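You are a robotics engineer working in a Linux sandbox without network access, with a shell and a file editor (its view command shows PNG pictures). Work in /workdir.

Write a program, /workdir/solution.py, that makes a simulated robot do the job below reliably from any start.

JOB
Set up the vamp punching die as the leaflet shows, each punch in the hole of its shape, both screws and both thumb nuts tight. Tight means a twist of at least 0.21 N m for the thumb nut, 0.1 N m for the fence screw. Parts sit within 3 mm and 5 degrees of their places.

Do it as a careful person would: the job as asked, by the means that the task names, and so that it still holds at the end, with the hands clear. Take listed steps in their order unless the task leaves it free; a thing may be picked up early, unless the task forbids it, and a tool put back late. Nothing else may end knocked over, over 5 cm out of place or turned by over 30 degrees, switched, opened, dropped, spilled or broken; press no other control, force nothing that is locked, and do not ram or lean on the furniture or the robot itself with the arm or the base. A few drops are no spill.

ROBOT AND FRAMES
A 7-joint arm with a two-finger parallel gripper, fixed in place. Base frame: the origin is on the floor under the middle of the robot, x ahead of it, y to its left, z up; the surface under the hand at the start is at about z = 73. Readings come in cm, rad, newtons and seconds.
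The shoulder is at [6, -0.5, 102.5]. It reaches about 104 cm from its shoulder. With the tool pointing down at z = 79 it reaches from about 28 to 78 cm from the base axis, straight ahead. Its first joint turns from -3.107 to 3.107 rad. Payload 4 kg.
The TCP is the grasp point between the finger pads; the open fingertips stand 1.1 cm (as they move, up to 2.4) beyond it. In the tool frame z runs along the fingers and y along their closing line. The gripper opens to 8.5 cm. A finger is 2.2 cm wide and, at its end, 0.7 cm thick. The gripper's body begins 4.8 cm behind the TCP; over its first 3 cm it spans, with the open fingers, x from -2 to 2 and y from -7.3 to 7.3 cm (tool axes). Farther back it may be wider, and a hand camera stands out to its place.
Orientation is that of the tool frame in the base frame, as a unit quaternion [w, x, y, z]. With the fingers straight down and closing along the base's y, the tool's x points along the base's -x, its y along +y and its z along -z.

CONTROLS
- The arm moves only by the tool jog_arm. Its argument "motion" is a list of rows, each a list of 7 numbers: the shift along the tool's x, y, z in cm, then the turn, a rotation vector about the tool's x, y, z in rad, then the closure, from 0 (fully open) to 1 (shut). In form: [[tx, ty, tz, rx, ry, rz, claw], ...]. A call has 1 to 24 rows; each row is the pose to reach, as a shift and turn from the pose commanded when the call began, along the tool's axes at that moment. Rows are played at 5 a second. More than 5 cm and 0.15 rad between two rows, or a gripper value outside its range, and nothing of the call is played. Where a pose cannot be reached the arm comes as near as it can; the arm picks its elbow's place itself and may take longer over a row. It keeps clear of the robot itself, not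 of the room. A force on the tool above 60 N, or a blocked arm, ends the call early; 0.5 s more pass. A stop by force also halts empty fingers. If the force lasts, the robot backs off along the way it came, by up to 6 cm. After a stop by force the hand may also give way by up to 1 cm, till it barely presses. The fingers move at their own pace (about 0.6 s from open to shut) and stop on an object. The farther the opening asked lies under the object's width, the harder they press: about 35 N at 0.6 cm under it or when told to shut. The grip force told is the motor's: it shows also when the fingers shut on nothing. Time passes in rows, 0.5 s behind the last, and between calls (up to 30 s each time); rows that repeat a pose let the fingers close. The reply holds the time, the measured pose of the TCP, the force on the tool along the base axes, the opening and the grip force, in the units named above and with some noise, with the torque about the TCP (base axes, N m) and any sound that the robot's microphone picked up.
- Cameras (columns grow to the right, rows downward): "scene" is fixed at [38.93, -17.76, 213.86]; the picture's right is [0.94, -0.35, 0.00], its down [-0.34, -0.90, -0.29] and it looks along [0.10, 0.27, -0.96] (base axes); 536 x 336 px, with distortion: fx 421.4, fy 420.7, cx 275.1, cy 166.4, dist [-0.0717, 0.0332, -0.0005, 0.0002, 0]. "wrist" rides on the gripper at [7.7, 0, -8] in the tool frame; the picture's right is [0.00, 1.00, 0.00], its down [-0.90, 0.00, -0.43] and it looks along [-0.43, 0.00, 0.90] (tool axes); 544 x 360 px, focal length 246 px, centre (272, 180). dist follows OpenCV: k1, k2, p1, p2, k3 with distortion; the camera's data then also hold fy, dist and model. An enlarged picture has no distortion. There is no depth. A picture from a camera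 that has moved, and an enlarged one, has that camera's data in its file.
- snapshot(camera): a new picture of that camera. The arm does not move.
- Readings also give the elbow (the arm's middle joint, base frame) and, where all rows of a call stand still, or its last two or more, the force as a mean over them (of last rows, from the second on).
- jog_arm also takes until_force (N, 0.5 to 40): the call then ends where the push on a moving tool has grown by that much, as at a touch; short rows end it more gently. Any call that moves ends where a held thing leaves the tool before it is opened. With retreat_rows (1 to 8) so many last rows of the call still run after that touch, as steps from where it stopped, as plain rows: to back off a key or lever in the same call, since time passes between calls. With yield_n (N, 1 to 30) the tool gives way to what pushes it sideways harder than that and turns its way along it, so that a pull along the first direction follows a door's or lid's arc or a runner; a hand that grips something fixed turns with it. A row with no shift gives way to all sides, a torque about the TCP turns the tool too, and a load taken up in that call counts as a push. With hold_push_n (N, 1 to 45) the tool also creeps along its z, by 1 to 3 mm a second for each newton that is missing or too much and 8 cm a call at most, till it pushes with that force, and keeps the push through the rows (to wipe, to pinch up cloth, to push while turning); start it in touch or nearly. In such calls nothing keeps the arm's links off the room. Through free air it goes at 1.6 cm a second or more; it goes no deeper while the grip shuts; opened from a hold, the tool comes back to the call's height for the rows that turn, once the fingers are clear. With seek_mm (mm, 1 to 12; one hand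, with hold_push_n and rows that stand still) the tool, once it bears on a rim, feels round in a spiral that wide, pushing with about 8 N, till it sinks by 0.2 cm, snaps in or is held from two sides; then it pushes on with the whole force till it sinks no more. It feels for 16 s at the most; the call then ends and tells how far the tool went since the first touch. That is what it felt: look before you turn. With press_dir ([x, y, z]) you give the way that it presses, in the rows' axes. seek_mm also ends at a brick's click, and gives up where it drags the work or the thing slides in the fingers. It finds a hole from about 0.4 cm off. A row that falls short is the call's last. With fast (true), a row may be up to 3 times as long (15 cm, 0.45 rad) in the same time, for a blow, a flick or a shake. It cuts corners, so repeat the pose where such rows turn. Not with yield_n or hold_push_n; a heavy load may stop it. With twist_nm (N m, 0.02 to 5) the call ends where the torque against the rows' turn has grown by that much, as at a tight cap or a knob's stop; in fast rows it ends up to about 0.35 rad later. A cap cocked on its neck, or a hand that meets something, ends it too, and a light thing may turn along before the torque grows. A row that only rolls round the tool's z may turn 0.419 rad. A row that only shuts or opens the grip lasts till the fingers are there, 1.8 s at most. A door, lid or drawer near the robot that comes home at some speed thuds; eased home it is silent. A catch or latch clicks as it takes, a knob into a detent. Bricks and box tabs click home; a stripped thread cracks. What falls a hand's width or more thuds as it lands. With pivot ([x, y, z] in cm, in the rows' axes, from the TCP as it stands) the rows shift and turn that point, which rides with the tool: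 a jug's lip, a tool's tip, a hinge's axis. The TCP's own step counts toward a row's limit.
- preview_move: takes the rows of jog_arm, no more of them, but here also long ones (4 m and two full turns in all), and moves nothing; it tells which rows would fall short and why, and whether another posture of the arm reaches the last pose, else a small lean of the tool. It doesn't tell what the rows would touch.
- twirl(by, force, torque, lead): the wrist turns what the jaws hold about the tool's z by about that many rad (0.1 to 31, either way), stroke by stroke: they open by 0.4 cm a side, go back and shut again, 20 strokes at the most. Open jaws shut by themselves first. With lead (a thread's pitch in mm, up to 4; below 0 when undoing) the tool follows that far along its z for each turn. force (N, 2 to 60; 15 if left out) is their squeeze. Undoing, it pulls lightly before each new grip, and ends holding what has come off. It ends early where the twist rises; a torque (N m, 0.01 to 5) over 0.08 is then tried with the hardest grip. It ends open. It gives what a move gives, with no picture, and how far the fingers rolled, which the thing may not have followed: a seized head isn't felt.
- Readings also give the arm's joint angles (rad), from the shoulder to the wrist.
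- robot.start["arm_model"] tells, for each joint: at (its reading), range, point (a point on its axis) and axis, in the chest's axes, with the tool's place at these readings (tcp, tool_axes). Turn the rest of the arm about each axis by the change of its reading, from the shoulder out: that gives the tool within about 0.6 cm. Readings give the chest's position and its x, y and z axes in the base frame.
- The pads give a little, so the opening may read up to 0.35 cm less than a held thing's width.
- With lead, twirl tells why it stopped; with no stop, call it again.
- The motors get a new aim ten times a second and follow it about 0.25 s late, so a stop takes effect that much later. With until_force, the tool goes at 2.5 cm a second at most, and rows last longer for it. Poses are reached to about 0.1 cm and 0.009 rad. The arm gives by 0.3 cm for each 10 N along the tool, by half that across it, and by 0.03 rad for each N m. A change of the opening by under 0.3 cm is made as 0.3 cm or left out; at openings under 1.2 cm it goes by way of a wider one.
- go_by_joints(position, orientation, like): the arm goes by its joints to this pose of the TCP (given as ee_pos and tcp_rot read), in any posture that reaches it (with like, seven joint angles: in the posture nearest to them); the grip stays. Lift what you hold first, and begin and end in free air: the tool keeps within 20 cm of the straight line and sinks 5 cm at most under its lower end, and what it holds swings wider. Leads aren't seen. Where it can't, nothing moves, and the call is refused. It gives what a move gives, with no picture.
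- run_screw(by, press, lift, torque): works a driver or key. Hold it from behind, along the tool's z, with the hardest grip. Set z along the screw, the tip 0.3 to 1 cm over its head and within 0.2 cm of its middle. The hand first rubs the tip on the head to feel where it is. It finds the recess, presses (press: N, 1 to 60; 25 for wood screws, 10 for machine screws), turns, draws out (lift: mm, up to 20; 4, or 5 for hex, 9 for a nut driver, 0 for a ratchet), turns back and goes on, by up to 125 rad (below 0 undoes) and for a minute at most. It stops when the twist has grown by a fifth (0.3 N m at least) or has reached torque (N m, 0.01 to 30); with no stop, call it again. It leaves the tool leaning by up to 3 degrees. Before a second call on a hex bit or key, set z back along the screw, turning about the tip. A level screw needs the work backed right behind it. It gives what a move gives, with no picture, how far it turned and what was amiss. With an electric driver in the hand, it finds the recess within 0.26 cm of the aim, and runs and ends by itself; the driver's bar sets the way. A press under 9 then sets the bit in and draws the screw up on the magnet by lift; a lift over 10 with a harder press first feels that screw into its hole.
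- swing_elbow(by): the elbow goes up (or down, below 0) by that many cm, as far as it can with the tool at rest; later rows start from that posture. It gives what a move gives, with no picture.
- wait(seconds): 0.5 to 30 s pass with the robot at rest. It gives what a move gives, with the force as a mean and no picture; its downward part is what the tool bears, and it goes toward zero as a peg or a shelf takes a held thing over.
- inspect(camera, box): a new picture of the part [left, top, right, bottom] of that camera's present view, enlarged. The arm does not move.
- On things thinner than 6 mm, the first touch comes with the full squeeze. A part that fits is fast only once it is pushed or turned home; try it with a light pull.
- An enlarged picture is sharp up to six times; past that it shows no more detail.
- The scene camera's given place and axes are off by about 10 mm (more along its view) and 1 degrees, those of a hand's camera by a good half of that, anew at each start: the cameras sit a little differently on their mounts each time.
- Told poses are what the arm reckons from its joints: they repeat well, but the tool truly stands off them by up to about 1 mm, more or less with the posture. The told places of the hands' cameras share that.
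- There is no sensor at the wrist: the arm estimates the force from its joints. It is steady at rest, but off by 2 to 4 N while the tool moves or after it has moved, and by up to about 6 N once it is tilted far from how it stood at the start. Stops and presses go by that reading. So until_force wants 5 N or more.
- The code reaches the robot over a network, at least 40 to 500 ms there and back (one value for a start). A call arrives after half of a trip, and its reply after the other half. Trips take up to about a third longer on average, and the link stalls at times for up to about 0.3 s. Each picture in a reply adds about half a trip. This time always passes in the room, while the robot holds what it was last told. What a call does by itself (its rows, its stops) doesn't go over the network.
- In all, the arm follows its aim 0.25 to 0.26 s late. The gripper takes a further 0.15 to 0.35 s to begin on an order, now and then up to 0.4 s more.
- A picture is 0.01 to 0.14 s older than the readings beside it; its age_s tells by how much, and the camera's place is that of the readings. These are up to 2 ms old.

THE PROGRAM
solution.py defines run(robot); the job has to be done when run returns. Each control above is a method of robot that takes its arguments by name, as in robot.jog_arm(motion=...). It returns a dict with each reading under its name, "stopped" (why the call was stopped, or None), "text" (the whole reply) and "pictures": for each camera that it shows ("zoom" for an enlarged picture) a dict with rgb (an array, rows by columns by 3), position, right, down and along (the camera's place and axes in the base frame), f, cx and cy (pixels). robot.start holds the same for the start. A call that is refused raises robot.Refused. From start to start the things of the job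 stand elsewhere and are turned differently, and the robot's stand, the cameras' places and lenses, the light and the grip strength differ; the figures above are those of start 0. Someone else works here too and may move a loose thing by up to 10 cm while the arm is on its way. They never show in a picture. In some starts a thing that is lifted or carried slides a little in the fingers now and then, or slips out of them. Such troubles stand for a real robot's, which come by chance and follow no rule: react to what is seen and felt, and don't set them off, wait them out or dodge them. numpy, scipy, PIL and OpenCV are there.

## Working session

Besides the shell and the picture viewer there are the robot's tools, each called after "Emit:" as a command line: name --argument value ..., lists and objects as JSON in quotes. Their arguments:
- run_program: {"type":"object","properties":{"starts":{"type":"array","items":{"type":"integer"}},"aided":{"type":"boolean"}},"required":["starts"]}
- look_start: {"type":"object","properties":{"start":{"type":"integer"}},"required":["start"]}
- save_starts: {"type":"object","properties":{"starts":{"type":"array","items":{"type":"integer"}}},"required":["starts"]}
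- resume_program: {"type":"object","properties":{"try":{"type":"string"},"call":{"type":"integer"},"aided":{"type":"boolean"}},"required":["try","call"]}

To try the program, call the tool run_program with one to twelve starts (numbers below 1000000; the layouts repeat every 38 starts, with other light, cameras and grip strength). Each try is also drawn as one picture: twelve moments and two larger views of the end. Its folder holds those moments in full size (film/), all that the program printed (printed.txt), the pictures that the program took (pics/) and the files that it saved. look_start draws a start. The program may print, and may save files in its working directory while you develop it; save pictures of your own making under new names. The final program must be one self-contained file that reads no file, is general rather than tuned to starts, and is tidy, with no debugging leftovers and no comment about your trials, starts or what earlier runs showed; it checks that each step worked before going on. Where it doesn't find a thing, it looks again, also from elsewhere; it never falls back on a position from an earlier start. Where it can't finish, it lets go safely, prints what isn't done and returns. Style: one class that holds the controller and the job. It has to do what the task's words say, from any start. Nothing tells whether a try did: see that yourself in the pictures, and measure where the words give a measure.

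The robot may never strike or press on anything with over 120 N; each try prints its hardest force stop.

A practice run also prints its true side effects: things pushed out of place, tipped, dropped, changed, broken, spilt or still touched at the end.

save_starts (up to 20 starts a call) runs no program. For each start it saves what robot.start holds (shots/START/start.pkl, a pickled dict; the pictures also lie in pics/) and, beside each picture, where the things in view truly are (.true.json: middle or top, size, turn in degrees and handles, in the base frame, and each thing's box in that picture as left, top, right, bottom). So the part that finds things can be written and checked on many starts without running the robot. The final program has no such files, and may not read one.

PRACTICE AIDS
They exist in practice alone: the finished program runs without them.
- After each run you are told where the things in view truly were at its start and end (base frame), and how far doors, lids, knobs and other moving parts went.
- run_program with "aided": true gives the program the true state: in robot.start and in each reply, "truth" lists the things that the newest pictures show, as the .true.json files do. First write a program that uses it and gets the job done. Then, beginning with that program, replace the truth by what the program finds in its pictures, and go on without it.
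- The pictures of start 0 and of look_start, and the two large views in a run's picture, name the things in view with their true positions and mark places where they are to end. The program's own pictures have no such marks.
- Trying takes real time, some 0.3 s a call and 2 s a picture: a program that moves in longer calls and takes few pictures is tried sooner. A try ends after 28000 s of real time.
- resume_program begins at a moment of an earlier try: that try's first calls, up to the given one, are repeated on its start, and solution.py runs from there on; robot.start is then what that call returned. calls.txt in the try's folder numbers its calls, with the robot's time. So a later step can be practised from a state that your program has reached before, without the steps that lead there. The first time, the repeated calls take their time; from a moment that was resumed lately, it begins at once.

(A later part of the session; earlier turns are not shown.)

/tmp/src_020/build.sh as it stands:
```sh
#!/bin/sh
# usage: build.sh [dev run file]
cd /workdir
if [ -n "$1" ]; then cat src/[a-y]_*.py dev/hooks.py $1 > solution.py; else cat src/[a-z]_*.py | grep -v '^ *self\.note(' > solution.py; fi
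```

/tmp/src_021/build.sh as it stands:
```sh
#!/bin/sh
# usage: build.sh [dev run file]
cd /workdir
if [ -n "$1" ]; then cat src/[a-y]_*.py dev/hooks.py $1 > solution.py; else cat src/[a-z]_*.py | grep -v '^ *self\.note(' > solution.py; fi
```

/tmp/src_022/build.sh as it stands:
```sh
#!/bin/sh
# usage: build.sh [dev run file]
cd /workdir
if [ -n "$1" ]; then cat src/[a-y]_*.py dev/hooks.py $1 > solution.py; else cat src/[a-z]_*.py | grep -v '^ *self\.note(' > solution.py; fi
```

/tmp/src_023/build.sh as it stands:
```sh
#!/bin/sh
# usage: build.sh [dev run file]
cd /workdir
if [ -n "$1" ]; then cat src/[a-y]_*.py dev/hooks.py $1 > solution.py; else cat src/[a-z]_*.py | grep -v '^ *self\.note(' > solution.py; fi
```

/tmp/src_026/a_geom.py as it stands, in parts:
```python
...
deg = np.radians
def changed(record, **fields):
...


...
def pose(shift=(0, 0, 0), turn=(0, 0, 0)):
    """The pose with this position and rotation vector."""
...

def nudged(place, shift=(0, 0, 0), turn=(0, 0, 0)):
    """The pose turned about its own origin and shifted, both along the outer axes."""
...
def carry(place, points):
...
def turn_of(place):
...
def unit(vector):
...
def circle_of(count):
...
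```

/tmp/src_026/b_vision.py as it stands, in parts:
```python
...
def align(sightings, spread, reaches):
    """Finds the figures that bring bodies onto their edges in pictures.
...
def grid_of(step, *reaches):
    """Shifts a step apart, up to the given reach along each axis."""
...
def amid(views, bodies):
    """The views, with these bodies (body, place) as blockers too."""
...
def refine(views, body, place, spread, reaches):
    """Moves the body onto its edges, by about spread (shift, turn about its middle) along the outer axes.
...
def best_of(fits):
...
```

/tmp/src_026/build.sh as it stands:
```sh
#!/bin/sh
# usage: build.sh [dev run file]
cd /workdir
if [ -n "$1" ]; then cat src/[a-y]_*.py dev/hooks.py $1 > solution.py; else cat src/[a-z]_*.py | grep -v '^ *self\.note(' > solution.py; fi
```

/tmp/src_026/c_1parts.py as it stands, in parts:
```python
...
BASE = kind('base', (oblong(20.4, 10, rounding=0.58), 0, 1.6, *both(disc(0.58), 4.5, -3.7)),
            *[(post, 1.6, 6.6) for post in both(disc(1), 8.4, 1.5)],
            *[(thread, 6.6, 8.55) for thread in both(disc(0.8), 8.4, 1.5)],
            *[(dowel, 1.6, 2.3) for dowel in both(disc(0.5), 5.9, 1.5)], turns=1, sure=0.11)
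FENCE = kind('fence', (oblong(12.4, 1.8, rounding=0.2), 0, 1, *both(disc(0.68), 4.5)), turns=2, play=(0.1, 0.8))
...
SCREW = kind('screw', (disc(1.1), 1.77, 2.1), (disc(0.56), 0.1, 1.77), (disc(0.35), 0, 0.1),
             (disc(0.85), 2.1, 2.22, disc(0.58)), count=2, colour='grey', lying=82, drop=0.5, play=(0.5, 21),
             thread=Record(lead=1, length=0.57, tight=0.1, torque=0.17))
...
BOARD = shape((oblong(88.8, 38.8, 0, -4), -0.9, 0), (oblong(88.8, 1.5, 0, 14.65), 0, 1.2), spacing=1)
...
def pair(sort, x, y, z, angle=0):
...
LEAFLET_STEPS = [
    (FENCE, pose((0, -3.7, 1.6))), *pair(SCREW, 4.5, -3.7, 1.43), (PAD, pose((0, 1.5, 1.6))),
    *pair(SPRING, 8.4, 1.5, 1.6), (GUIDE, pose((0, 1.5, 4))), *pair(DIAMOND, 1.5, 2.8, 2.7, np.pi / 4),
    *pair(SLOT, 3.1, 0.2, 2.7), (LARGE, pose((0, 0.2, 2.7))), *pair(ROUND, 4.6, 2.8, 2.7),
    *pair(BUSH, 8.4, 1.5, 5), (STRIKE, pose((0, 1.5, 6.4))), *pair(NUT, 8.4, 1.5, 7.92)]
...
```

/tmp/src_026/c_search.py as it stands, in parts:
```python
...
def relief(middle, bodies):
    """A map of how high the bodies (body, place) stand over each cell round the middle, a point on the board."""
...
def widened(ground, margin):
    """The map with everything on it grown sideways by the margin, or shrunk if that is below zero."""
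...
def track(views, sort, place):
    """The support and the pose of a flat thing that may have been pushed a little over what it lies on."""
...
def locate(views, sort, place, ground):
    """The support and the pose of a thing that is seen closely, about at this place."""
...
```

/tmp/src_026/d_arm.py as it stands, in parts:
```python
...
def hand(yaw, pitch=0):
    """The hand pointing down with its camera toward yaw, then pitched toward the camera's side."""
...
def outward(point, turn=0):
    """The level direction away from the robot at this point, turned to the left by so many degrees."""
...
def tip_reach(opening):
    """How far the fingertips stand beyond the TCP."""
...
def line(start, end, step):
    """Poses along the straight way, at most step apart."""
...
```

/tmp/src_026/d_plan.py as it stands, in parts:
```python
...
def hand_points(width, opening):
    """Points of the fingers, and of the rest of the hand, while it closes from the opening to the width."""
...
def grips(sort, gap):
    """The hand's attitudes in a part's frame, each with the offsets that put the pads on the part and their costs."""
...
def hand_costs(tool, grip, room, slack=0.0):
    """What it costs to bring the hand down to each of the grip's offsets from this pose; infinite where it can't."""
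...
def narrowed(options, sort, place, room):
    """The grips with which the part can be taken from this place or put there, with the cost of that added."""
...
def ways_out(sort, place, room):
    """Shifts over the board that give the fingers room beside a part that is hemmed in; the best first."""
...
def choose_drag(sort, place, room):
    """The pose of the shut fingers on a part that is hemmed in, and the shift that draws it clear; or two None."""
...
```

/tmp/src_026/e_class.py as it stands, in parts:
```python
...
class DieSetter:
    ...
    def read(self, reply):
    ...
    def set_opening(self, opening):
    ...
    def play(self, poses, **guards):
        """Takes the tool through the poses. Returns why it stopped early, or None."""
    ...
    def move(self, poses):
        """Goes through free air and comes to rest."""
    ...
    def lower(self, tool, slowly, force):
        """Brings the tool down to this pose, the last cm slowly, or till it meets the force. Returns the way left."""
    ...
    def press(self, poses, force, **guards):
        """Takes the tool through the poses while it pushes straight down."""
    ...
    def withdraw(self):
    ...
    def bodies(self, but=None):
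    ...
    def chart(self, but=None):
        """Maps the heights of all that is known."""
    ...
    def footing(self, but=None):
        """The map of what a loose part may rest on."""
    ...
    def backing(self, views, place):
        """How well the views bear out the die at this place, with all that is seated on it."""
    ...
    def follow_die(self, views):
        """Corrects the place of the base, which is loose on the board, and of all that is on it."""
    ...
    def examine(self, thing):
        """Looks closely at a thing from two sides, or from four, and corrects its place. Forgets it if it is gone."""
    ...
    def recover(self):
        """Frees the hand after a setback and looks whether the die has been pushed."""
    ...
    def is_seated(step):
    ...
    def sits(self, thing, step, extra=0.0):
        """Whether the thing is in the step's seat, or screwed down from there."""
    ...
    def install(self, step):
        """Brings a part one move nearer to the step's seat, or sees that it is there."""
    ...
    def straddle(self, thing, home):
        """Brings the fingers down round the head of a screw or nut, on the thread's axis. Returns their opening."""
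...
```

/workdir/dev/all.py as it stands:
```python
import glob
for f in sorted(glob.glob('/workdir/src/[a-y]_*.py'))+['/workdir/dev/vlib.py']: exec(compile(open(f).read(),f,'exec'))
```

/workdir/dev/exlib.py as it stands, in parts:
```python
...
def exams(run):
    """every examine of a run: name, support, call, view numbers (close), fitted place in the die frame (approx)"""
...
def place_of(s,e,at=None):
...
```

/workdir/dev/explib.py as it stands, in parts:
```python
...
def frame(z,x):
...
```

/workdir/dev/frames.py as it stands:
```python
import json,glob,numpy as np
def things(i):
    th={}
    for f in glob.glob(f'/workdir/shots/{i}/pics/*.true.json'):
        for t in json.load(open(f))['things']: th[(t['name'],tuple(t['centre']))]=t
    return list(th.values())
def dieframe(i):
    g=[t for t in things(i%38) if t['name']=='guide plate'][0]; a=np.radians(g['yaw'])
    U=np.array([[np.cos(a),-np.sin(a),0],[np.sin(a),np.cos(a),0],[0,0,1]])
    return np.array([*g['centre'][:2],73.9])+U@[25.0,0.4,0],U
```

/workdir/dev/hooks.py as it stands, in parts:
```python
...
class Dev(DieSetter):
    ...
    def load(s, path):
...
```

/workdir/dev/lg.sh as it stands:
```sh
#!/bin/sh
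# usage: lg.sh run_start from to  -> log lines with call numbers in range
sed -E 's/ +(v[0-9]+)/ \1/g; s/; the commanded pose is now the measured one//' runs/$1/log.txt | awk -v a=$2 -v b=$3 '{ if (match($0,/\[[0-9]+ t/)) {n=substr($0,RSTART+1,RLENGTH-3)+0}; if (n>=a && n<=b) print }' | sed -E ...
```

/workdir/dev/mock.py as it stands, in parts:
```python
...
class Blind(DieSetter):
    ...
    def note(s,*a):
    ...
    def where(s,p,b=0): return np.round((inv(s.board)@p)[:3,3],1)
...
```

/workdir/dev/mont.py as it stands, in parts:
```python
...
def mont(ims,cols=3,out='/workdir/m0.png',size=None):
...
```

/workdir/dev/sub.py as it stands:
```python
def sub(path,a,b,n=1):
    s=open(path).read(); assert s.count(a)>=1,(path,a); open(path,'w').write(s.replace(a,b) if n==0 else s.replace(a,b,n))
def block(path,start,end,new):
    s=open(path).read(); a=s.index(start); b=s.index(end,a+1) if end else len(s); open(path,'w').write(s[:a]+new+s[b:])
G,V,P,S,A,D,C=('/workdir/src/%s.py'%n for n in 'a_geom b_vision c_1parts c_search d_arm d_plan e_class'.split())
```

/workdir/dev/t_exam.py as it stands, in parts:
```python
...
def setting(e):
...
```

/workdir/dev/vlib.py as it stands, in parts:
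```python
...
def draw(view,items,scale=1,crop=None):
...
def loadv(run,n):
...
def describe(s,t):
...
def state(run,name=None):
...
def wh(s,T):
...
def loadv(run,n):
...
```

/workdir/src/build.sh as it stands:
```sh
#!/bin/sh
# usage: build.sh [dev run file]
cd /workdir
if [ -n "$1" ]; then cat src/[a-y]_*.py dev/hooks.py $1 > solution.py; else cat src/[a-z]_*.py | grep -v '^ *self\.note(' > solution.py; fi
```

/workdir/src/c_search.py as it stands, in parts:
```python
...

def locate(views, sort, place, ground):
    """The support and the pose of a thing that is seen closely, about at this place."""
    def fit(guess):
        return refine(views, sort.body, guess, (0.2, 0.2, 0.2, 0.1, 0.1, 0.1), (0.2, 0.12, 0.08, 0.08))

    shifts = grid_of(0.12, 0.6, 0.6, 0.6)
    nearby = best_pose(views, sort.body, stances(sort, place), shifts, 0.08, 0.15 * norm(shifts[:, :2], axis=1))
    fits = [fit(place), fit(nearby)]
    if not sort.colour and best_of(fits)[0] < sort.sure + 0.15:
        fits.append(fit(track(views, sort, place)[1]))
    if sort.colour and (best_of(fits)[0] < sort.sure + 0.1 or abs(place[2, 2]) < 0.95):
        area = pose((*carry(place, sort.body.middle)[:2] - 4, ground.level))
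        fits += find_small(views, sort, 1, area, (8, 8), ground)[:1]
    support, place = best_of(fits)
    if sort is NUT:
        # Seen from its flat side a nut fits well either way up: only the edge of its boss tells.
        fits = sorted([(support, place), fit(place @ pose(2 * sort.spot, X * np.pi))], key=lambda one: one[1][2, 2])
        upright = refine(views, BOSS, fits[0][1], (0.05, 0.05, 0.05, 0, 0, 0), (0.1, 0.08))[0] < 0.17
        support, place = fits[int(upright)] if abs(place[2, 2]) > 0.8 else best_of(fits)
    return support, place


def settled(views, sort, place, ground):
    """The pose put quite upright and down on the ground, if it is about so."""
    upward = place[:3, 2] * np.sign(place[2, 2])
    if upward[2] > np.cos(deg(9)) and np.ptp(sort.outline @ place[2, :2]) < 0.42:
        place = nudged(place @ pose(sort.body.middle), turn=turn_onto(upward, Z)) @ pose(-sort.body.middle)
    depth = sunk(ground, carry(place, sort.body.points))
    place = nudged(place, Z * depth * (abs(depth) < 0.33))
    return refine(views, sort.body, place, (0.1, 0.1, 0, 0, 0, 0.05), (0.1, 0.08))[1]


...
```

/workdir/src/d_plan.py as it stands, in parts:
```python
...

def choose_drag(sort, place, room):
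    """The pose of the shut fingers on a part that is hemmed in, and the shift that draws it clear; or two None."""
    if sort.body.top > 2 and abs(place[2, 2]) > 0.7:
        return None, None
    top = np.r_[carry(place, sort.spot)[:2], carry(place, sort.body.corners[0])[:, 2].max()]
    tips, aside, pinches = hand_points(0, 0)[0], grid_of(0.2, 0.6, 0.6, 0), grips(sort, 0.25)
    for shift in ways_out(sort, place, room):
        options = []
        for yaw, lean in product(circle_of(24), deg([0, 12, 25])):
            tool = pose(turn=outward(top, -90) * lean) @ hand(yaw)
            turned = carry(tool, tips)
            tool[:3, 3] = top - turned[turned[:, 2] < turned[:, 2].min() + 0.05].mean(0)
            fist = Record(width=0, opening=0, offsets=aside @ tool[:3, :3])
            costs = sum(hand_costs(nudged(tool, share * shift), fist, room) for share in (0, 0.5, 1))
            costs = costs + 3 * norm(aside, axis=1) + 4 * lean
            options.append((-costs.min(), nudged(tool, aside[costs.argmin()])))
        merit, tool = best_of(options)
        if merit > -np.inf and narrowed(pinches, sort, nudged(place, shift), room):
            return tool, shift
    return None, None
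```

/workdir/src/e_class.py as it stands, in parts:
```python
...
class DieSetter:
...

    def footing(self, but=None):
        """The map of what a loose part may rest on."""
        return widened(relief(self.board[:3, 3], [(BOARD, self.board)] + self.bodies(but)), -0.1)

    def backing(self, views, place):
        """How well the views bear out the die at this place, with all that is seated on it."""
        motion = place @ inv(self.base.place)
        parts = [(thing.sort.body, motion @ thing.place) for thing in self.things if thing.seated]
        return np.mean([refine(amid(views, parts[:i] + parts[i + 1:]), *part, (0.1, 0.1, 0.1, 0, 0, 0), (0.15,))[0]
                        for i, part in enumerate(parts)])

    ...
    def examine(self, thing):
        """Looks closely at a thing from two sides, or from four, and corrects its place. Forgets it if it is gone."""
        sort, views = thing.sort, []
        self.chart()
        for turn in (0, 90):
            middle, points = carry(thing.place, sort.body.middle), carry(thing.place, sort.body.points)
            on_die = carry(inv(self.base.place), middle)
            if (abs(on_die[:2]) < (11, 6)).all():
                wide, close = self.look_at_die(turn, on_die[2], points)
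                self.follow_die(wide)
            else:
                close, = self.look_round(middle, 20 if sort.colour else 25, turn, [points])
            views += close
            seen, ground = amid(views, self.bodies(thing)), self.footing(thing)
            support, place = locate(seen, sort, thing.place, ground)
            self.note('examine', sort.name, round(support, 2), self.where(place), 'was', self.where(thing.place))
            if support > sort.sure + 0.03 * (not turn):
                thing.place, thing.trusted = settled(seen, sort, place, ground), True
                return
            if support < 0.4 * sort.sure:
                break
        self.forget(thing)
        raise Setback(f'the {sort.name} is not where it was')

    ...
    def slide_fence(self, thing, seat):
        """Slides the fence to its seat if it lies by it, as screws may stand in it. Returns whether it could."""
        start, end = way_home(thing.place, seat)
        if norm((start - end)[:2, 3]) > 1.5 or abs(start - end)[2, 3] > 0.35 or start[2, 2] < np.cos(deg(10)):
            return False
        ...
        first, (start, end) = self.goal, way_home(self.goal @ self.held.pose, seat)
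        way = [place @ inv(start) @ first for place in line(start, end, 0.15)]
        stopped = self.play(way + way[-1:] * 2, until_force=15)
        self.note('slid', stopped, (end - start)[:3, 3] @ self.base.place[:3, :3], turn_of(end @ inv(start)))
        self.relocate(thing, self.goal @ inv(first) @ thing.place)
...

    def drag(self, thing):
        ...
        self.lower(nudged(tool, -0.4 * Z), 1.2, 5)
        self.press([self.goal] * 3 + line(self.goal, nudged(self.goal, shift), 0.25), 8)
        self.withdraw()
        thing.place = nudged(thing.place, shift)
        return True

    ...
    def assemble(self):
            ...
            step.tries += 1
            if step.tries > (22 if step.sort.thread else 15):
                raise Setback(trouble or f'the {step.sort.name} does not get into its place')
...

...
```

```bash
cd /workdir && export OPENBLAS_NUM_THREADS=1 && cat > /tmp/b.py <<'E'
__name__='x'
exec(open('/workdir/dev/t_exam.py').read())
ims=[]
for e in exams('026_start15'):
    if e.name!='fence' or e.call<70: continue
    s,k,T,W=setting(e); g=s.footing(); T0=place_of(s,e,e.was); sup,P_=locate(W,k,T0,g)
    flat=place_of(s,e,[e.at[0],e.at[1],1.6,0,e.at[4]])
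    s2,Q=refine(W,k.body,flat,(0.1,0.1,0,0,0,0.05),(0.1,0.08)); s3,R=track(W,k,flat)
    print(e.call,round(sup,2),wh(s,P_),(inv(s.frame)@P_)[2,:2].round(3),'|',round(s2,2),wh(s,Q),'|',round(s3,2),wh(s,R))
    if e.call==230:
        for X_ in (P_,Q): ims+=[draw(v,[(k.body,inv(v.eye)@X_,v.blockers)],1.7) for v in W]
mont(ims,2,'/workdir/m0.png',None)
E
python3 /tmp/b.py
```

```text
79 0.59 [-0.05 -3.64 1.81 t2 h-179.6] [-0.003  0.043] | 0.41 [-0.06 -3.65 1.60 t0 h-179.7] | 0.41 [-0.06 -3.65 1.60 t0 h-179.7]
145 0.6 [0.02 -3.74 1.78 t2 h-178.5] [0.001 0.04 ] | 0.41 [0.03 -3.74 1.60 t0 h-178.5] | 0.41 [0.03 -3.74 1.60 t0 h-178.6]
159 0.58 [0.04 -3.62 1.88 t2 h-179.6] [-0.003  0.04 ] | 0.33 [0.04 -3.66 1.60 t0 h-179.5] | 0.35 [0.05 -3.67 1.60 t0 h-179.7]
173 0.55 [-0.00 -3.61 1.89 t2 h-179.4] [-0.008  0.042] | 0.32 [-0.01 -3.63 1.60 t0 h-179.3] | 0.36 [-0.01 -3.65 1.60 t0 h-179.7]
187 0.56 [-0.01 -3.59 1.89 t2 h-179.3] [-0.     0.037] | 0.29 [-0.01 -3.61 1.60 t0 h-179.0] | 0.35 [0.01 -3.64 1.60 t0 h-179.4]
201 0.56 [0.00 -3.60 1.93 t2 h-179.3] [-0.009  0.039] | 0.29 [-0.00 -3.63 1.60 t0 h-179.1] | 0.35 [0.00 -3.66 1.60 t0 h-179.6]
216 0.58 [-0.05 -3.60 1.82 t2 h-179.5] [0.005 0.038] | 0.38 [-0.04 -3.61 1.60 t0 h-179.4] | 0.39 [-0.04 -3.62 1.60 t0 h-179.5]
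230 0.57 [-0.03 -3.57 1.97 t2 h-179.3] [-0.005  0.038] | 0.25 [-0.03 -3.59 1.60 t0 h-178.7] | 0.35 [-0.01 -3.64 1.60 t0 h-179.5]
248 0.58 [-0.05 -3.60 1.83 t2 h-179.6] [-0.     0.041] | 0.38 [-0.04 -3.61 1.60 t0 h-179.6] | 0.39 [-0.04 -3.62 1.60 t0 h-179.6]
263 0.61 [-0.06 -3.63 1.83 t3 h-179.7] [0.007 0.044] | 0.36 [-0.04 -3.64 1.60 t0 h-179.7] | 0.37 [-0.02 -3.64 1.60 t0 h-179.7]
281 0.58 [-0.05 -3.68 1.86 t2 h-179.6] [-0.003  0.041] | 0.41 [-0.04 -3.72 1.60 t0 h-179.6] | 0.41 [-0.04 -3.72 1.60 t0 h-179.7]
300 0.6 [-0.05 -3.65 1.85 t2 h-179.9] [0.005 0.041] | 0.36 [-0.03 -3.68 1.60 t0 h-179.9] | 0.36 [-0.02 -3.68 1.60 t0 h-179.9]
319 0.56 [0.16 -3.83 1.84 t2 h-179.9] [-0.    0.04] | 0.38 [0.17 -3.87 1.60 t0 h-180.0] | 0.37 [0.17 -3.87 1.60 t0 h-180.0]
347 0.46 [20.92 -5.18 0.14 t1 h133.9] [ 0.013 -0.005] | 0.26 [20.92 -5.15 1.60 t0 h133.9] | 0.26 [20.92 -5.16 1.60 t0 h133.9]
```

View /workdir/m0.png

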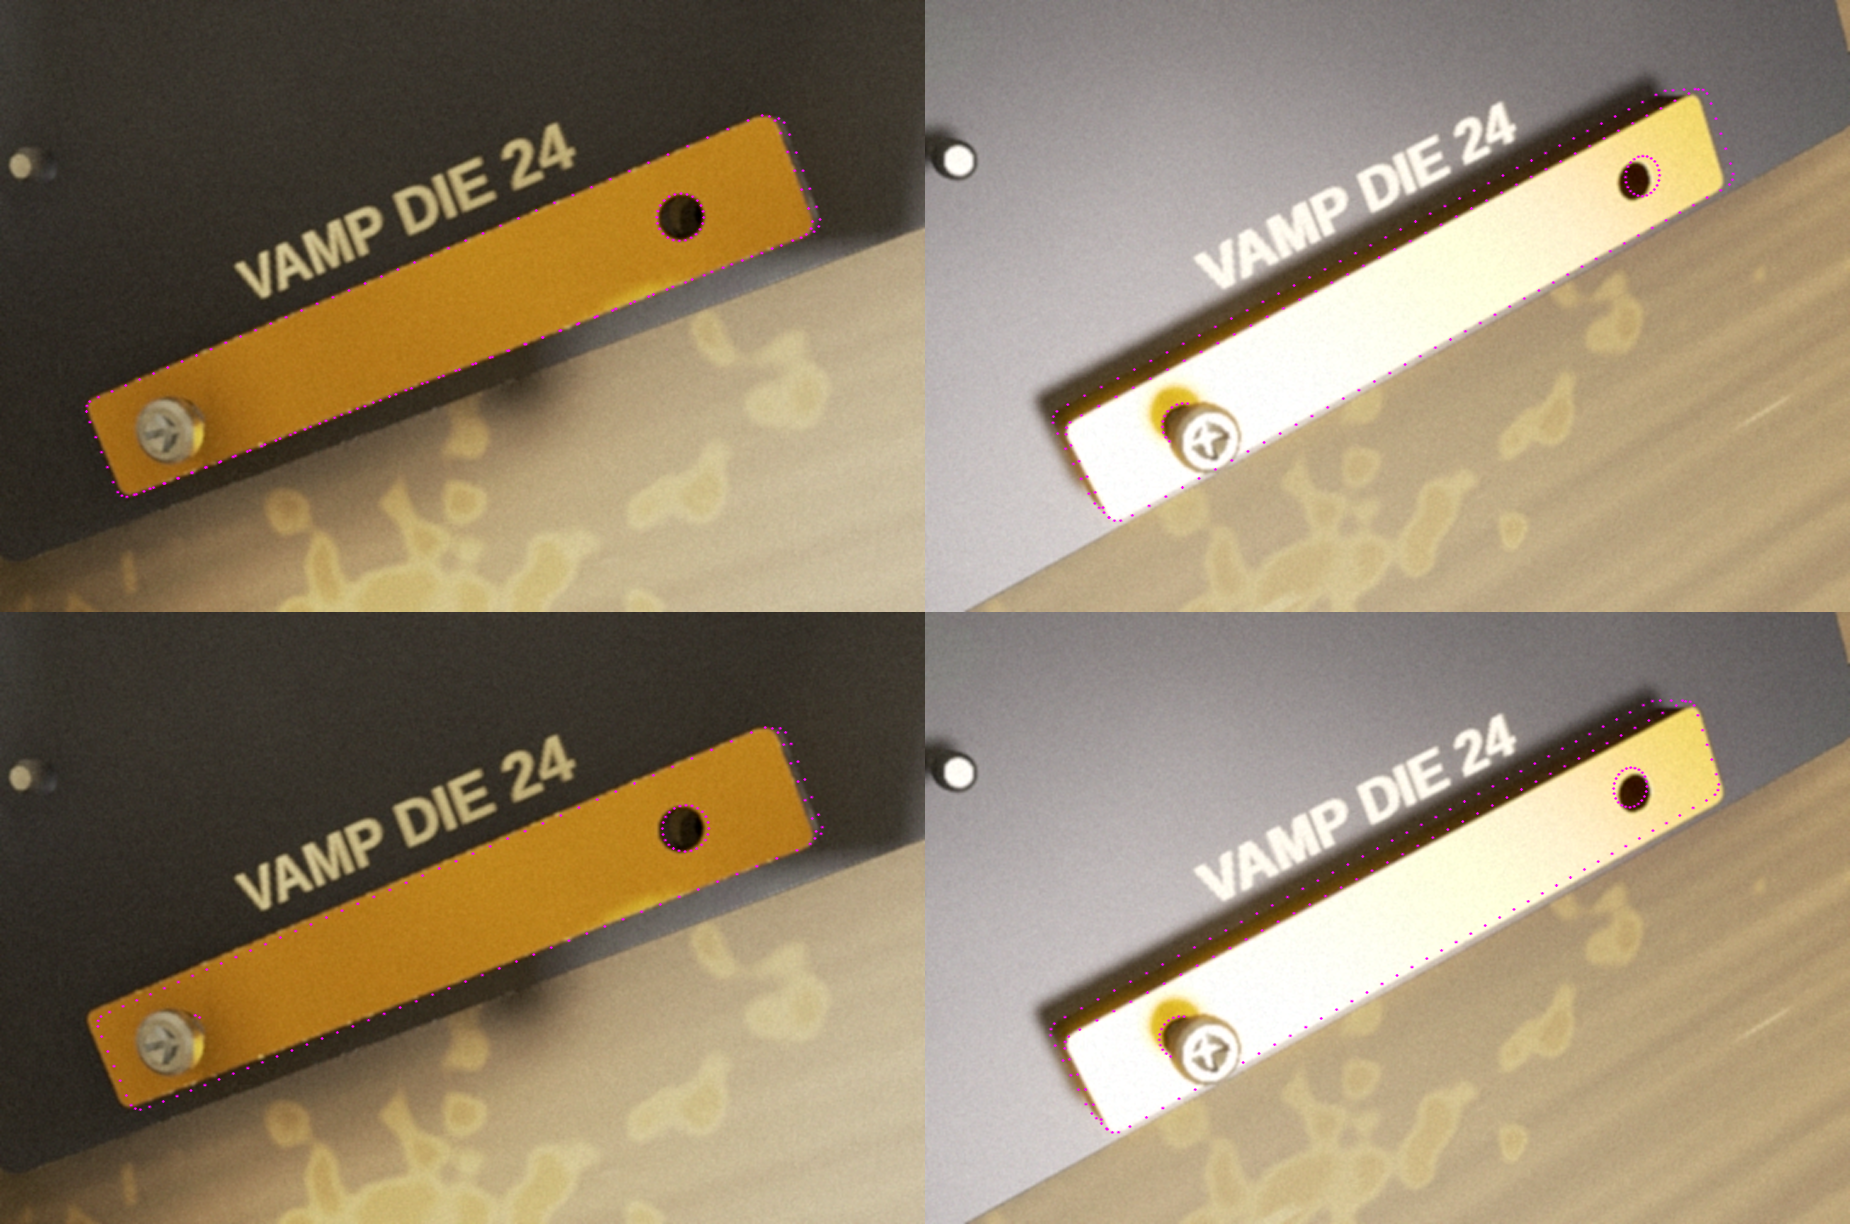

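```bash
cd /workdir && export OPENBLAS_NUM_THREADS=1 && cat > /tmp/b.py <<'E'
__name__='x'
exec(open('/workdir/dev/t_exam.py').read())
for run in sys.argv[1:]:
  R=[]
  for e in exams(run)[:75]:
    k=KINDS()[e.name]
    if not(abs(e.at[0])<11 and abs(e.at[1])<6) or e.support<.42 or k.thread or e.at[3]>6: continue
    s,k,T,W=setting(e); g=s.footing(); wide=amid([loadv(run,n-1) for n in e.ns],s.bodies(s.base)+[(k.body,T)])
    seat=min((p for q,p in LEAFLET_STEPS if q is k),key=lambda p:norm(p[:3,3]-e.at[:3]))
    if norm(seat[:3,3]-e.at[:3])>.5: continue
    W2=[];F=[]
    for v,c in zip(wide,W):
        f,(sup,n)=align([(v,BASE.body,lambda f: pose((*f,0))@inv(v.eye)@s.base.place)],[.05,.05],(.15,.1,.06)); F+=list(f)
        W2.append(changed(c,eye=c.eye@pose((*-f,0)),blockers=[(b,pose((*f,0))@p) for b,p in c.blockers]))
    out=[]
    for V in (W,W2):
        sup,P_=refine(V,k.body,T,(0.2, 0.2, 0.2, 0.1, 0.1, 0.1), (0.2, 0.12, 0.08, 0.08)); out+=[sup,*(carry(inv(s.base.place)@P_,k.body.middle)-carry(seat,k.body.middle))]
    R.append(out+F)
  R=np.array(R); print(run[4:],len(R),'\n  mean',R.mean(0).round(2),'\n  std ',R.std(0).round(2),flush=True)
E
python3 /tmp/b.py 026_start15 023_start14 023_start6 026_start22 026_start25 026_start28
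```

```text
start15 13 
  mean [ 0.58 -0.05  0.09  0.27  0.6  -0.06  0.05  0.08 -0.05 -0.05  0.03  0.02] 
  std  [0.02 0.06 0.07 0.05 0.01 0.06 0.07 0.02 0.01 0.01 0.01 0.01]
start14 15 
  mean [ 0.64  0.01 -0.02  0.14  0.65  0.01 -0.02  0.12  0.   -0.    0.   -0.01] 
  std  [0.14 0.14 0.06 0.04 0.14 0.13 0.05 0.05 0.01 0.01 0.03 0.01]
start6 14 
  mean [ 0.71  0.    0.01 -0.05  0.71  0.01  0.01 -0.01  0.    0.    0.01  0.01] 
  std  [0.11 0.03 0.03 0.05 0.11 0.03 0.02 0.04 0.02 0.02 0.02 0.02]
start22 15 
  mean [ 0.71  0.02  0.01  0.03  0.74  0.02  0.01 -0.02  0.01 -0.   -0.01  0.  ] 
  std  [0.12 0.03 0.03 0.06 0.12 0.02 0.03 0.04 0.03 0.02 0.03 0.02]
start25 13 
  mean [ 0.66 -0.    0.01  0.12  0.68 -0.01  0.01  0.06  0.01 -0.    0.    0.  ] 
  std  [0.1  0.03 0.03 0.03 0.11 0.03 0.03 0.03 0.03 0.02 0.03 0.01]
start28 13 
  mean [ 0.63 -0.03 -0.02  0.09  0.64 -0.03 -0.01  0.05  0.    0.   -0.02 -0.  ] 
  std  [0.11 0.07 0.04 0.05 0.11 0.08 0.04 0.05 0.02 0.01 0.02 0.01]
```

```bash
cd /workdir && export OPENBLAS_NUM_THREADS=1 && cat > /tmp/e.py <<'E'
exec(open('/workdir/dev/sub.py').read())
sub(S,'''def locate(views, sort, place, ground):''','''def steadied(view, whole, place):
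    """The view with its eye moved sideways till the whole view from there shows the die's base at this place."""
    seen = inv(whole.eye) @ place
    shift = align([(whole, BASE.body, lambda shift: pose((*shift, 0)) @ seen)], (0.05, 0.05), (0.15, 0.1, 0.06))[0]
    return changed(view, eye=view.eye @ pose((*-shift, 0)))


def locate(views, sort, place, ground):''')
sub(S,"(abs(depth) < 0.33))","(abs(depth) < (0.33 if sort.colour else 0.45)))")
sub(C,'''                self.follow_die(wide)
''','''                self.follow_die(wide)
                close = [steadied(view, whole, self.base.place)
                         for view, whole in zip(close, amid(wide, self.bodies(self.base)))]
''')
block(C,'''    def footing(''','''    def backing(''','''    def footing(self, but=None):
        """The map of what a loose part may rest on; the fence does not rest on the screws that stand in it."""
        bodies = [pair for pair in self.bodies(but) if not (but and but.sort is FENCE and pair[0] is SCREW.bulk)]
        return widened(relief(self.board[:3, 3], [(BOARD, self.board)] + bodies), -0.1)

''')
sub(C,"abs(start - end)[2, 3] > 0.35 or","abs(start - end)[2, 3] > 0.45 or")
sub(C,'''        way = [place @ inv(start) @ first for place in line(start, end, 0.15)]
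        stopped = self.play(way + way[-1:] * 2, until_force=15)
        self.note('slid', stopped, (end''','''        end = nudged(start, (end - start)[:3, 3] * (1, 1, 0), Z * turn_of(end @ inv(start)))
        way = [place @ inv(start) @ first for place in line(start, end, 0.15)]
        self.play(way + way[-1:] * 2, until_force=15)
        self.note('slid', self.goal is way[-1], (end''')
sub(C,'''        self.press([self.goal] * 3 + line(self.goal, nudged(self.goal, shift), 0.25), 8)
        self.withdraw()
        thing.place = nudged(thing.place, shift)
''','''        end = nudged(self.goal, shift)
        self.press([self.goal] * 3 + line(self.goal, end, 0.25) + [end], 8)
        self.withdraw()
        thing.place = nudged(thing.place, shift if thing.sort.turns else shift / 2)
''')
sub(C,"(22 if step.sort.thread else 15)","(28 if step.sort.thread else 20)")
block(D,'def choose_drag(','','''def choose_drag(sort, place, room):
    """The pose of the shut fingers on a part that is hemmed in, and the shift that draws it clear; or two None.

    A round part that lies would roll out from under the fingers, so they set on behind its top.
    """
    upright = abs(place[2, 2]) > 0.7
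    if upright and sort.body.top > 2:
        return None, None
    top = np.r_[carry(place, sort.spot)[:2], carry(place, sort.body.corners[0])[:, 2].max()]
    behind = 0 if upright or sort.turns else 0.3 * np.ptp(sort.outline[:, 0])
    tips, aside, pinches = hand_points(0, 0)[0], grid_of(0.2, 0.6, 0.6, 0), grips(sort, 0.25)
    for shift in ways_out(sort, place, room):
        options, aim = [], top - behind * (unit(shift) + 0.5 * Z)
        for yaw, lean in product(circle_of(24), deg([0, 12, 25, 38])):
            tool = pose(turn=outward(top, -90) * lean) @ hand(yaw)
            turned = carry(tool, tips)
            tool[:3, 3] = aim - turned[turned[:, 2] < turned[:, 2].min() + 0.05].mean(0)
            fist = Record(width=0, opening=0, offsets=aside @ tool[:3, :3])
            costs = sum(hand_costs(nudged(tool, share * shift), fist, room) for share in (0, 0.5, 1))
            costs = costs + (3 + 20 * behind) * norm(aside, axis=1) + 4 * lean
            options.append((-costs.min(), nudged(tool, aside[costs.argmin()])))
        merit, tool = best_of(options)
        if merit > -np.inf and narrowed(pinches, sort, nudged(place, shift), room):
            return tool, shift
    return None, None
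''')
E
python3 /tmp/e.py; cat > /tmp/a.py <<'E'
exec(open('/workdir/dev/all.py').read()); exec(open('/workdir/dev/vlib.py').read())
s=state('026_start12','s4')
t=[t for t in s.things if t.sort is SCREW and (inv(s.frame)@t.place)[1,3]>10][0]
for ns in ((165,166),(131,132)):
    V=[loadv('026_start12',n) for n in ns]
    s.chart(); sup,T=locate(amid(V,s.bodies(t)),SCREW,t.place,s.footing(t)); print(sup,wh(s,T),carry(inv(s.frame)@T,SCREW.spot))
    s.chart(but=t); t0=time.time(); tool,shift=choose_drag(SCREW,T,s.room); P_=carry(inv(s.frame)@tool,hand_points(0,0)[0])
    print(wh(s,tool),shift@s.frame[:3,:3],time.time()-t0); print(carry(inv(s.frame)@tool,[(x,y,tip_reach(0)) for x in (-1.1,1.1) for y in (-.7,.7)]))
E
python3 /tmp/a.py; cat dev/run_x.py dev/run_main.py; grep STATE runs/026_start12/log.txt | sed -E 's/.*STATE/STATE/'
```

```text
0.592267743406733 [15.25 12.60 0.28 t80 h167.6] [14.179 12.833  0.463]
[14.17 13.11 3.72 t155 h75.0] [ 0.    -1.414  0.   ] 2.661719799041748
[[13.503 13.344  1.007]
 [14.855 12.983  1.006]
 [14.019 15.27   1.937]
 [15.371 14.909  1.935]]
0.6064525264987228 [15.36 13.46 0.25 t80 h-178.6] [14.27  13.36   0.451]
[14.50 13.39 3.76 t155 h91.5] [ 0.001 -2.121  0.   ] 1.588057279586792
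[[14.096 13.411  0.986]
 [15.488 13.379  1.137]
 [14.045 15.418  1.885]
 [15.436 15.386  2.036]]
import traceback
def run(robot):
    s = Dev(robot); s.load('/workdir/runs/023_start12/state_i1.pkl'); step = s.steps[1]; step.heights = [0, 0]
    try:
        for k in range(3):
            step.tries += 1; s.tighten(step); s.note('after', step.firm, step.tight, step.thing.seated, s.where(step.thing.place))
            if step.tight: break
        s.examine(step.thing)
    except Exception: s.note(traceback.format_exc())
import traceback
class Run(Dev):
    def install(s, step):
        super().install(step)
        if s.is_seated(step): s.save('i%d' % [i for i, p in enumerate(s.steps) if p is step][0])
    def tighten(s, step):
        super().tighten(step); s.note('TIGHT' if step.tight else 'turned', s.where(step.thing.place)); s.save('t%d' % s.robot.calls)
    def survey(s):
        if s.surveys >= 10: raise RuntimeError('too many surveys')
        super().survey()
    def find_things(s, views):
        super().find_things(views); s.note([t.sort.name[:5] + '?' * (not t.trusted) + s.where(t.place) for t in s.things if t.sort is s.open_steps()[0].sort or not t.trusted]); s.save('s%d' % s.surveys)
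def run(robot):
    s = Run(robot)
    try: s.work()
    except Exception: s.note(traceback.format_exc()); print('stopped early')
STATE s1 call 59
STATE i0 call 81
STATE s2 call 156
STATE i0 call 177
STATE s3 call 307
STATE s4 call 363
```

```bash
cd /workdir && sed -n 96,100p runs/026_start12/calls.txt | cut -c1-400; cat > dev/run_x.py <<'E'
import traceback
def run(robot):
    s = Dev(robot); s.load('/workdir/runs/026_start12/state_s4.pkl'); step = s.steps[1]
    try:
        for k in range(6):
            try: s.install(step)
            except Setback as e: s.note('SETBACK', e); s.recover()
            if s.is_seated(step) or s.outdated: break
    except Exception: s.note(traceback.format_exc())
E
src/build.sh dev/run_x.py
```

```text
96 180.4 s inspect
97 184.8 s jog_arm
98 185.9 s jog_arm
99 187.4 s jog_arm
100 190.3 s jog_arm
```

Emit:
resume_program --try "026_start12" --call 363

```text
start 12: the program ran to its end; ended at 780 s after 32 calls; force stops 0; side effects: none; picture: runs/027_start12/film.png
truly, at the start (base frame, cm): nylon pad middle [43.1, 60.8, 74.4], turned -45.0 degrees; brass fence middle [45.6, 32.2, 74.4], turned -45.0 degrees; guide plate middle [34.7, 56.6, 74.4], turned -45.0 degrees; strike plate middle [28.3, 50.2, 75.1], turned -45.0 degrees; round punch middle [67.2, 19.9, 75.7], turned -153.0 degrees; round punch middle [64.6, 25.2, 75.7], turned 7.0 degrees; diamond punch middle [72.2, 16.3, 75.7], turned 88.0 degrees; diamond punch middle [65.8, 13.6, 75.7], turned 177.0 degrees; slot punch middle [57.6, 17.9, 74.5], turned -61.0 degrees; slot punch middle [71.2, 4.3, 74.5], turned 30.0 degrees; large punch middle [63.4, 17.9, 75.7], turned 97.0 degrees; rubber spring middle [68.3, 39.4, 75.1], turned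 143.0 degrees; bronze bush middle [79.1, 28.8, 74.6], turned -120.0 degrees; rubber spring middle [37.9, 38.3, 75.1], turned 149.0 degrees; bronze bush middle [80.5, 10.3, 74.6], turned -59.0 degrees; thumb nut middle [52.0, 22.4, 74.7], turned 170.0 degrees
truly, at the end (base frame, cm): nylon pad middle [43.1, 60.8, 74.4], turned -45.0 degrees; brass fence middle [50.2, 36.6, 76.0], turned -45.0 degrees; guide plate middle [34.7, 56.6, 74.4], turned -45.0 degrees; strike plate middle [28.3, 50.2, 75.1], turned -45.0 degrees; round punch middle [65.3, 22.7, 74.5], turned 14.0 degrees; slot punch middle [57.6, 17.9, 74.5], turned -61.0 degrees; slot punch middle [71.2, 4.3, 74.5], turned 30.0 degrees; rubber spring middle [51.3, 23.3, 75.1], turned 129.0 degrees; bronze bush middle [84.0, 23.2, 74.8], turned 110.0 degrees; rubber spring middle [37.9, 38.3, 75.1], turned 149.0 degrees; bronze bush middle [80.5, 10.3, 74.6], turned -59.0 degrees; thumb nut middle [48.5, 14.2, 74.7], turned 167.0 degrees; fence screw middle [46.9, 39.8, 76.4], turned -68.0 degrees; thumb nut middle [45.6, 14.2, 74.7], turned 51.0 degrees; die base middle [52.7, 39.2, 78.2], turned -45.0 degrees; die job board middle [49.9, 36.4, 74.0], turned -45.0 degrees
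```

```bash
cd /workdir && dev/lg.sh 027_start12 0 100 150 | grep -v "last look"; dev/lg.sh 026_start12 55 60 900 | tail -2;  python3 - <<'E'
exec(open('/workdir/dev/all.py').read()); exec(open('/workdir/dev/vlib.py').read())
for n in ('s1','s2'):
    s=state('026_start12',n); print([describe(s,t) for t in s.things if t.sort.colour or t.sort is FENCE])
E
```

```text
 v0 v1[4 t723] examine screw 0.58 [15.30 12.68 0.31 t82 h169.4] was [15.37 12.84 0.20 t82 h168.1]
[4 t723] drag [14.21 13.15 3.67 t155 h75.0] [ 0.001 -1.414  0.   ]
 v2 v3[12 t742] examine screw 0.65 [15.32 11.68 0.29 t81 h-167.3] was [15.31 11.97 0.29 t82 h169.4]
[12 t742] plan screw [1.953] 1.1 0.35 seat
[17 t756] gripped -0.09 1.08 1.1 [ 0.059  0.    -0.068]
 v5[22 t766] in hand [0. 0. 0.] [ 0. -0.  0.] 1.08
[23 t770] put -0.06 [-3.37 -2.47 5.45 t158 h45.0] [ 0.489  1.192 -0.44   0.794  0.152  1.501 -0.759]
 v6 v7 v8 v9[31 t780] die 0.57 [0.02 0.03 0.00 t0 h-0.0]
[31 t780] fence 0.69 [0.01 -3.64 1.60 t0 h179.9] True
[31 t780] examine screw 0.75 [-4.37 -3.67 1.42 t4 h45.2] was [-4.49 -3.63 1.43 t0 h-134.6]
[31 t780] SEATED screw [-4.50 -3.71 1.42 t0 h45.2]
[59 t84] ['fence[0.02 -9.98 0.02 t0 h-0.0]']
[59 t84] STATE s1 call 59
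['fence[0.0,-10.0,0.02 t0]', 'sprin[10.9,11.2,0.05 t0]', 'sprin[-9.8,-11.1,2.38 t180]', 'large[22.6,-7.5,0.02 t0]', 'slot [36.0,-11.1,0.71 t91]', 'slot [19.2,-9.8,0.62 t90]', 'diamo[30.0,-2.3,0.01 t1]', 'diamo[27.4,-8.9,0.04 t1]', 'round[24.1,-3.3,0.02 t1]', 'round[18.3,-1.5,0.03 t1]', 'bush[40.1,-0.8,1.43 t179]', 'bush[26.1,11.3,0.03 t1]', 'thumb[11.4,-12.3,0.03 t4]', 'thumb[12.9,-22.3,0.01 t2]', 'screw[13.0,2.1,0.24 t82]', 'screw[9.0,-15.8,0.33 t85]']
['fence[14.3,-5.9,-0.01 t0]', 'sprin[10.9,11.2,0.05 t1]', 'sprin[-9.8,-11.1,2.44 t180]', 'large[22.6,-7.5,0.03 t0]', 'slot [36.0,-11.1,0.75 t93]', 'slot [19.1,-9.8,0.62 t90]', 'diamo[27.4,-8.9,0.03 t0]', 'diamo[30.0,-2.4,0.02 t1]', 'round[24.0,-3.4,0.04 t1]', 'round[19.0,-1.9,0.38 t82]', 'bush[40.1,-0.8,0.05 t1]', 'bush[33.2,10.2,0.96 t89]', 'thumb[14.8,-20.7,1.61 t179]', 'screw[13.0,2.1,0.24 t81]', 'screw[15.3,13.7,0.10 t43]']
```

```bash
cd /workdir; cat > dev/run_x.py <<'E'
import traceback
def run(robot):
    s = Dev(robot); s.load('/workdir/runs/026_start12/state_s4.pkl'); step = s.steps[1]; rng = np.random.default_rng(1)
    def ready():
        for k in range(8):
            todo = [p for p in s.steps[:2] if not s.is_seated(p)]
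            if not todo: return True
            try: s.install(todo[0])
            except Setback as e: s.note('SETBACK', e); s.recover()
    try:
        for k in range(24):
            if not ready(): break
            drop = (0.5, 0.15, -0.05)[k % 3]
            if k % 3 == 0: off = np.r_[rng.normal(0, 0.05, 2), 0]; tilt = np.r_[rng.normal(0, deg(2.5), 2), 0]
            thing = step.thing; home = s.base.place @ step.seat @ pose(-Z * 0.57); f0 = inv(s.base.place) @ s.steps[0].thing.place
            opening = s.straddle(thing, home); first = s.goal
            s.set_opening(0); above = nudged(first, Z * 0.8)
            stop = s.play(line(first, above, 0.1) + [above] * 2, until_force=8)
            if stop:
                s.note('ENGAGED'); s.move([first]); first = nudged(first, turn=Z * 0.8); s.move(line(s.goal, first, 1)); above = nudged(first, Z * 0.8)
                stop = s.play(line(first, above, 0.1) + [above] * 2, until_force=8)
            tip = pose(carry(home, Z * (0.57 + drop))); tool = pose(off) @ tip @ pose(turn=tilt) @ inv(tip) @ nudged(first, Z * drop)
            s.move([nudged(tool, Z * (0.8 - drop))])
            short = s.lower(tool, 0.8 - drop, 7)
            s.set_opening(opening); s.withdraw()
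            try: s.examine(thing); thing.seated = s.sits(thing, step)
            except Setback as e: s.note('SETBACK', e)
            f1 = inv(s.base.place) @ s.steps[0].thing.place
            s.note('RESULT', drop, bool(stop), off[:2].round(2), np.degrees(tilt[:2]).round(1), round(short, 2), 'fence', (f1 - f0)[:2, 3].round(2), round(np.degrees(turn_of(f1 @ inv(f0))[2]), 1), s.where(thing.place))
    except Exception: s.note(traceback.format_exc())
E
src/build.sh dev/run_x.py
```

```text
(no output)
```

Emit:
resume_program --try "026_start12" --call 363

```text
start 12: the program ran to its end; ended at 1367 s after 441 calls; force stops 0; side effects: none; picture: runs/028_start12/film.png
truly, at the start (base frame, cm): nylon pad middle [43.1, 60.8, 74.4], turned -45.0 degrees; brass fence middle [45.6, 32.2, 74.4], turned -45.0 degrees; guide plate middle [34.7, 56.6, 74.4], turned -45.0 degrees; strike plate middle [28.3, 50.2, 75.1], turned -45.0 degrees; round punch middle [67.2, 19.9, 75.7], turned -153.0 degrees; round punch middle [64.6, 25.2, 75.7], turned 7.0 degrees; diamond punch middle [72.2, 16.3, 75.7], turned 88.0 degrees; diamond punch middle [65.8, 13.6, 75.7], turned 177.0 degrees; slot punch middle [57.6, 17.9, 74.5], turned -61.0 degrees; slot punch middle [71.2, 4.3, 74.5], turned 30.0 degrees; large punch middle [63.4, 17.9, 75.7], turned 97.0 degrees; rubber spring middle [68.3, 39.4, 75.1], turned 143.0 degrees; bronze bush middle [79.1, 28.8, 74.6], turned -120.0 degrees; rubber spring middle [37.9, 38.3, 75.1], turned 149.0 degrees; bronze bush middle [80.5, 10.3, 74.6], turned -59.0 degrees; thumb nut middle [52.0, 22.4, 74.7], turned 170.0 degrees
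truly, at the end (base frame, cm): nylon pad middle [43.2, 60.8, 74.4], turned -45.0 degrees; brass fence middle [50.4, 35.9, 76.0], turned -41.0 degrees; guide plate middle [34.7, 56.5, 74.4], turned -45.0 degrees; strike plate middle [28.3, 50.2, 75.1], turned -45.0 degrees; round punch middle [65.3, 22.6, 74.5], turned 14.0 degrees; slot punch middle [57.6, 17.9, 74.5], turned -61.0 degrees; slot punch middle [71.2, 4.3, 74.5], turned 30.0 degrees; large punch middle [63.4, 17.9, 75.7], turned 97.0 degrees; rubber spring middle [51.3, 23.2, 75.1], turned 129.0 degrees; bronze bush middle [84.0, 23.2, 74.8], turned 110.0 degrees; rubber spring middle [37.9, 38.3, 75.1], turned 149.0 degrees; bronze bush middle [80.5, 10.3, 74.6], turned -59.0 degrees; fence screw middle [47.0, 38.8, 76.4], turned -170.0 degrees; thumb nut middle [45.6, 14.2, 74.7], turned 51.0 degrees; die base middle [52.8, 38.6, 78.2], turned -41.0 degrees; die job board middle [49.9, 36.4, 74.0], turned -45.0 degrees
```

```bash
cd /workdir; grep -a "RESULT\|ENGAGED\|SETBACK\|Error" runs/028_start12/log.txt | sed -E 's/^( +v[0-9]+)*\[([0-9]+)[^]]*\]/\2/' | cut -c1-170
```

```text
48 RESULT 0.5 False [0.02 0.04] [ 0.8 -3.3] 0.02 fence [-0.11  0.14] -1.5 [-4.82 -3.62 1.63 t0 h45.1]
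84 RESULT 0.15 False [0.02 0.04] [ 0.8 -3.3] -0.08 fence [-0.02  0.01] -0.0 [-4.53 -3.83 1.42 t0 h44.9]
100 RESULT -0.05 False [0.02 0.04] [ 0.8 -3.3] -0.01 fence [-0.01  0.01] -0.0 [-4.51 -3.71 1.44 t0 h44.8]
115 RESULT 0.5 False [0.05 0.02] [-1.3  1.5] 0.03 fence [ 0.11 -0.  ] 0.1 [-4.29 -3.66 1.42 t0 h44.7]
130 RESULT 0.15 False [0.05 0.02] [-1.3  1.5] 0.02 fence [-0.02 -0.  ] -0.1 [-4.51 -3.69 1.45 t0 h44.8]
145 RESULT -0.05 False [0.05 0.02] [-1.3  1.5] 0.02 fence [0.   0.01] -0.2 [-4.52 -3.71 1.42 t0 h44.4]
160 RESULT 0.5 False [0.02 0.01] [0.1 1.4] -0.02 fence [0. 0.] 0.1 [-4.51 -3.70 1.44 t0 h44.7]
175 RESULT 0.15 False [0.02 0.01] [0.1 1.4] 0.04 fence [-0.05 -0.03] 0.3 [-4.51 -3.70 1.43 t0 h45.0]
190 RESULT -0.05 False [0.02 0.01] [0.1 1.4] 0.03 fence [ 0.01 -0.01] 0.2 [-4.51 -3.70 1.43 t0 h45.2]
206 RESULT 0.5 False [-0.04 -0.01] [-1.2  1.5] -0.05 fence [0.04 0.02] -0.1 [-4.50 -3.70 1.44 t0 h45.0]
221 RESULT 0.15 False [-0.04 -0.01] [-1.2  1.5] 0.03 fence [ 0.   -0.01] 0.0 [-4.37 -3.86 1.44 t0 h44.7]
236 RESULT -0.05 False [-0.04 -0.01] [-1.2  1.5] 0.04 fence [-0.02  0.04] -0.5 [-4.51 -3.71 1.44 t0 h44.2]
251 RESULT 0.5 False [ 0.   -0.01] [-2.  -0.6] 0.07 fence [-0.08 -0.01] 0.1 [-4.51 -3.70 1.43 t0 h44.4]
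266 RESULT 0.15 False [ 0.   -0.01] [-2.  -0.6] 0.04 fence [ 0.   -0.01] 0.1 [-4.51 -3.70 1.42 t0 h44.5]
281 RESULT -0.05 False [ 0.   -0.01] [-2.  -0.6] 0.02 fence [ 0.06 -0.01] -0.1 [-4.52 -3.70 1.41 t0 h44.4]
296 RESULT 0.5 False [ 0.   -0.01] [3.2 2.5] -0.01 fence [ 0.01 -0.05] -0.1 [-4.50 -3.70 1.44 t0 h44.4]
311 RESULT 0.15 False [ 0.   -0.01] [3.2 2.5] 0.02 fence [-0.18  0.12] 0.0 [-4.52 -3.70 1.42 t0 h43.8]
326 RESULT -0.05 False [ 0.   -0.01] [3.2 2.5] -0.01 fence [-0.   -0.09] -0.1 [-4.51 -3.70 1.41 t0 h43.1]
341 RESULT 0.5 False [-0.14 -0.09] [-0.4 -1.1] -0.0 fence [ 0.18 -0.07] 0.7 [-4.51 -3.71 1.39 t0 h43.1]
357 RESULT 0.15 False [-0.14 -0.09] [-0.4 -1.1] 0.02 fence [-0.05  0.03] -0.2 [-4.52 -3.71 1.42 t0 h42.8]
362 ENGAGED
375 RESULT -0.05 False [-0.14 -0.09] [-0.4 -1.1] -0.02 fence [0.07 0.01] -0.1 [-4.51 -3.70 1.42 t0 h42.8]
390 RESULT 0.5 False [0.01 0.01] [ 5.3 -2.8] -0.0 fence [-0.03  0.31] 2.0 [-4.53 -3.69 1.42 t0 h42.8]
425 RESULT 0.15 False [0.01 0.01] [ 5.3 -2.8] -0.0 fence [-0.04 -0.03] 0.6 [-4.51 -3.71 1.42 t0 h42.6]
440 RESULT -0.05 False [0.01 0.01] [ 5.3 -2.8] 0.16 fence [-0.09  0.12] -0.2 [-4.52 -3.70 1.43 t0 h42.4]
```

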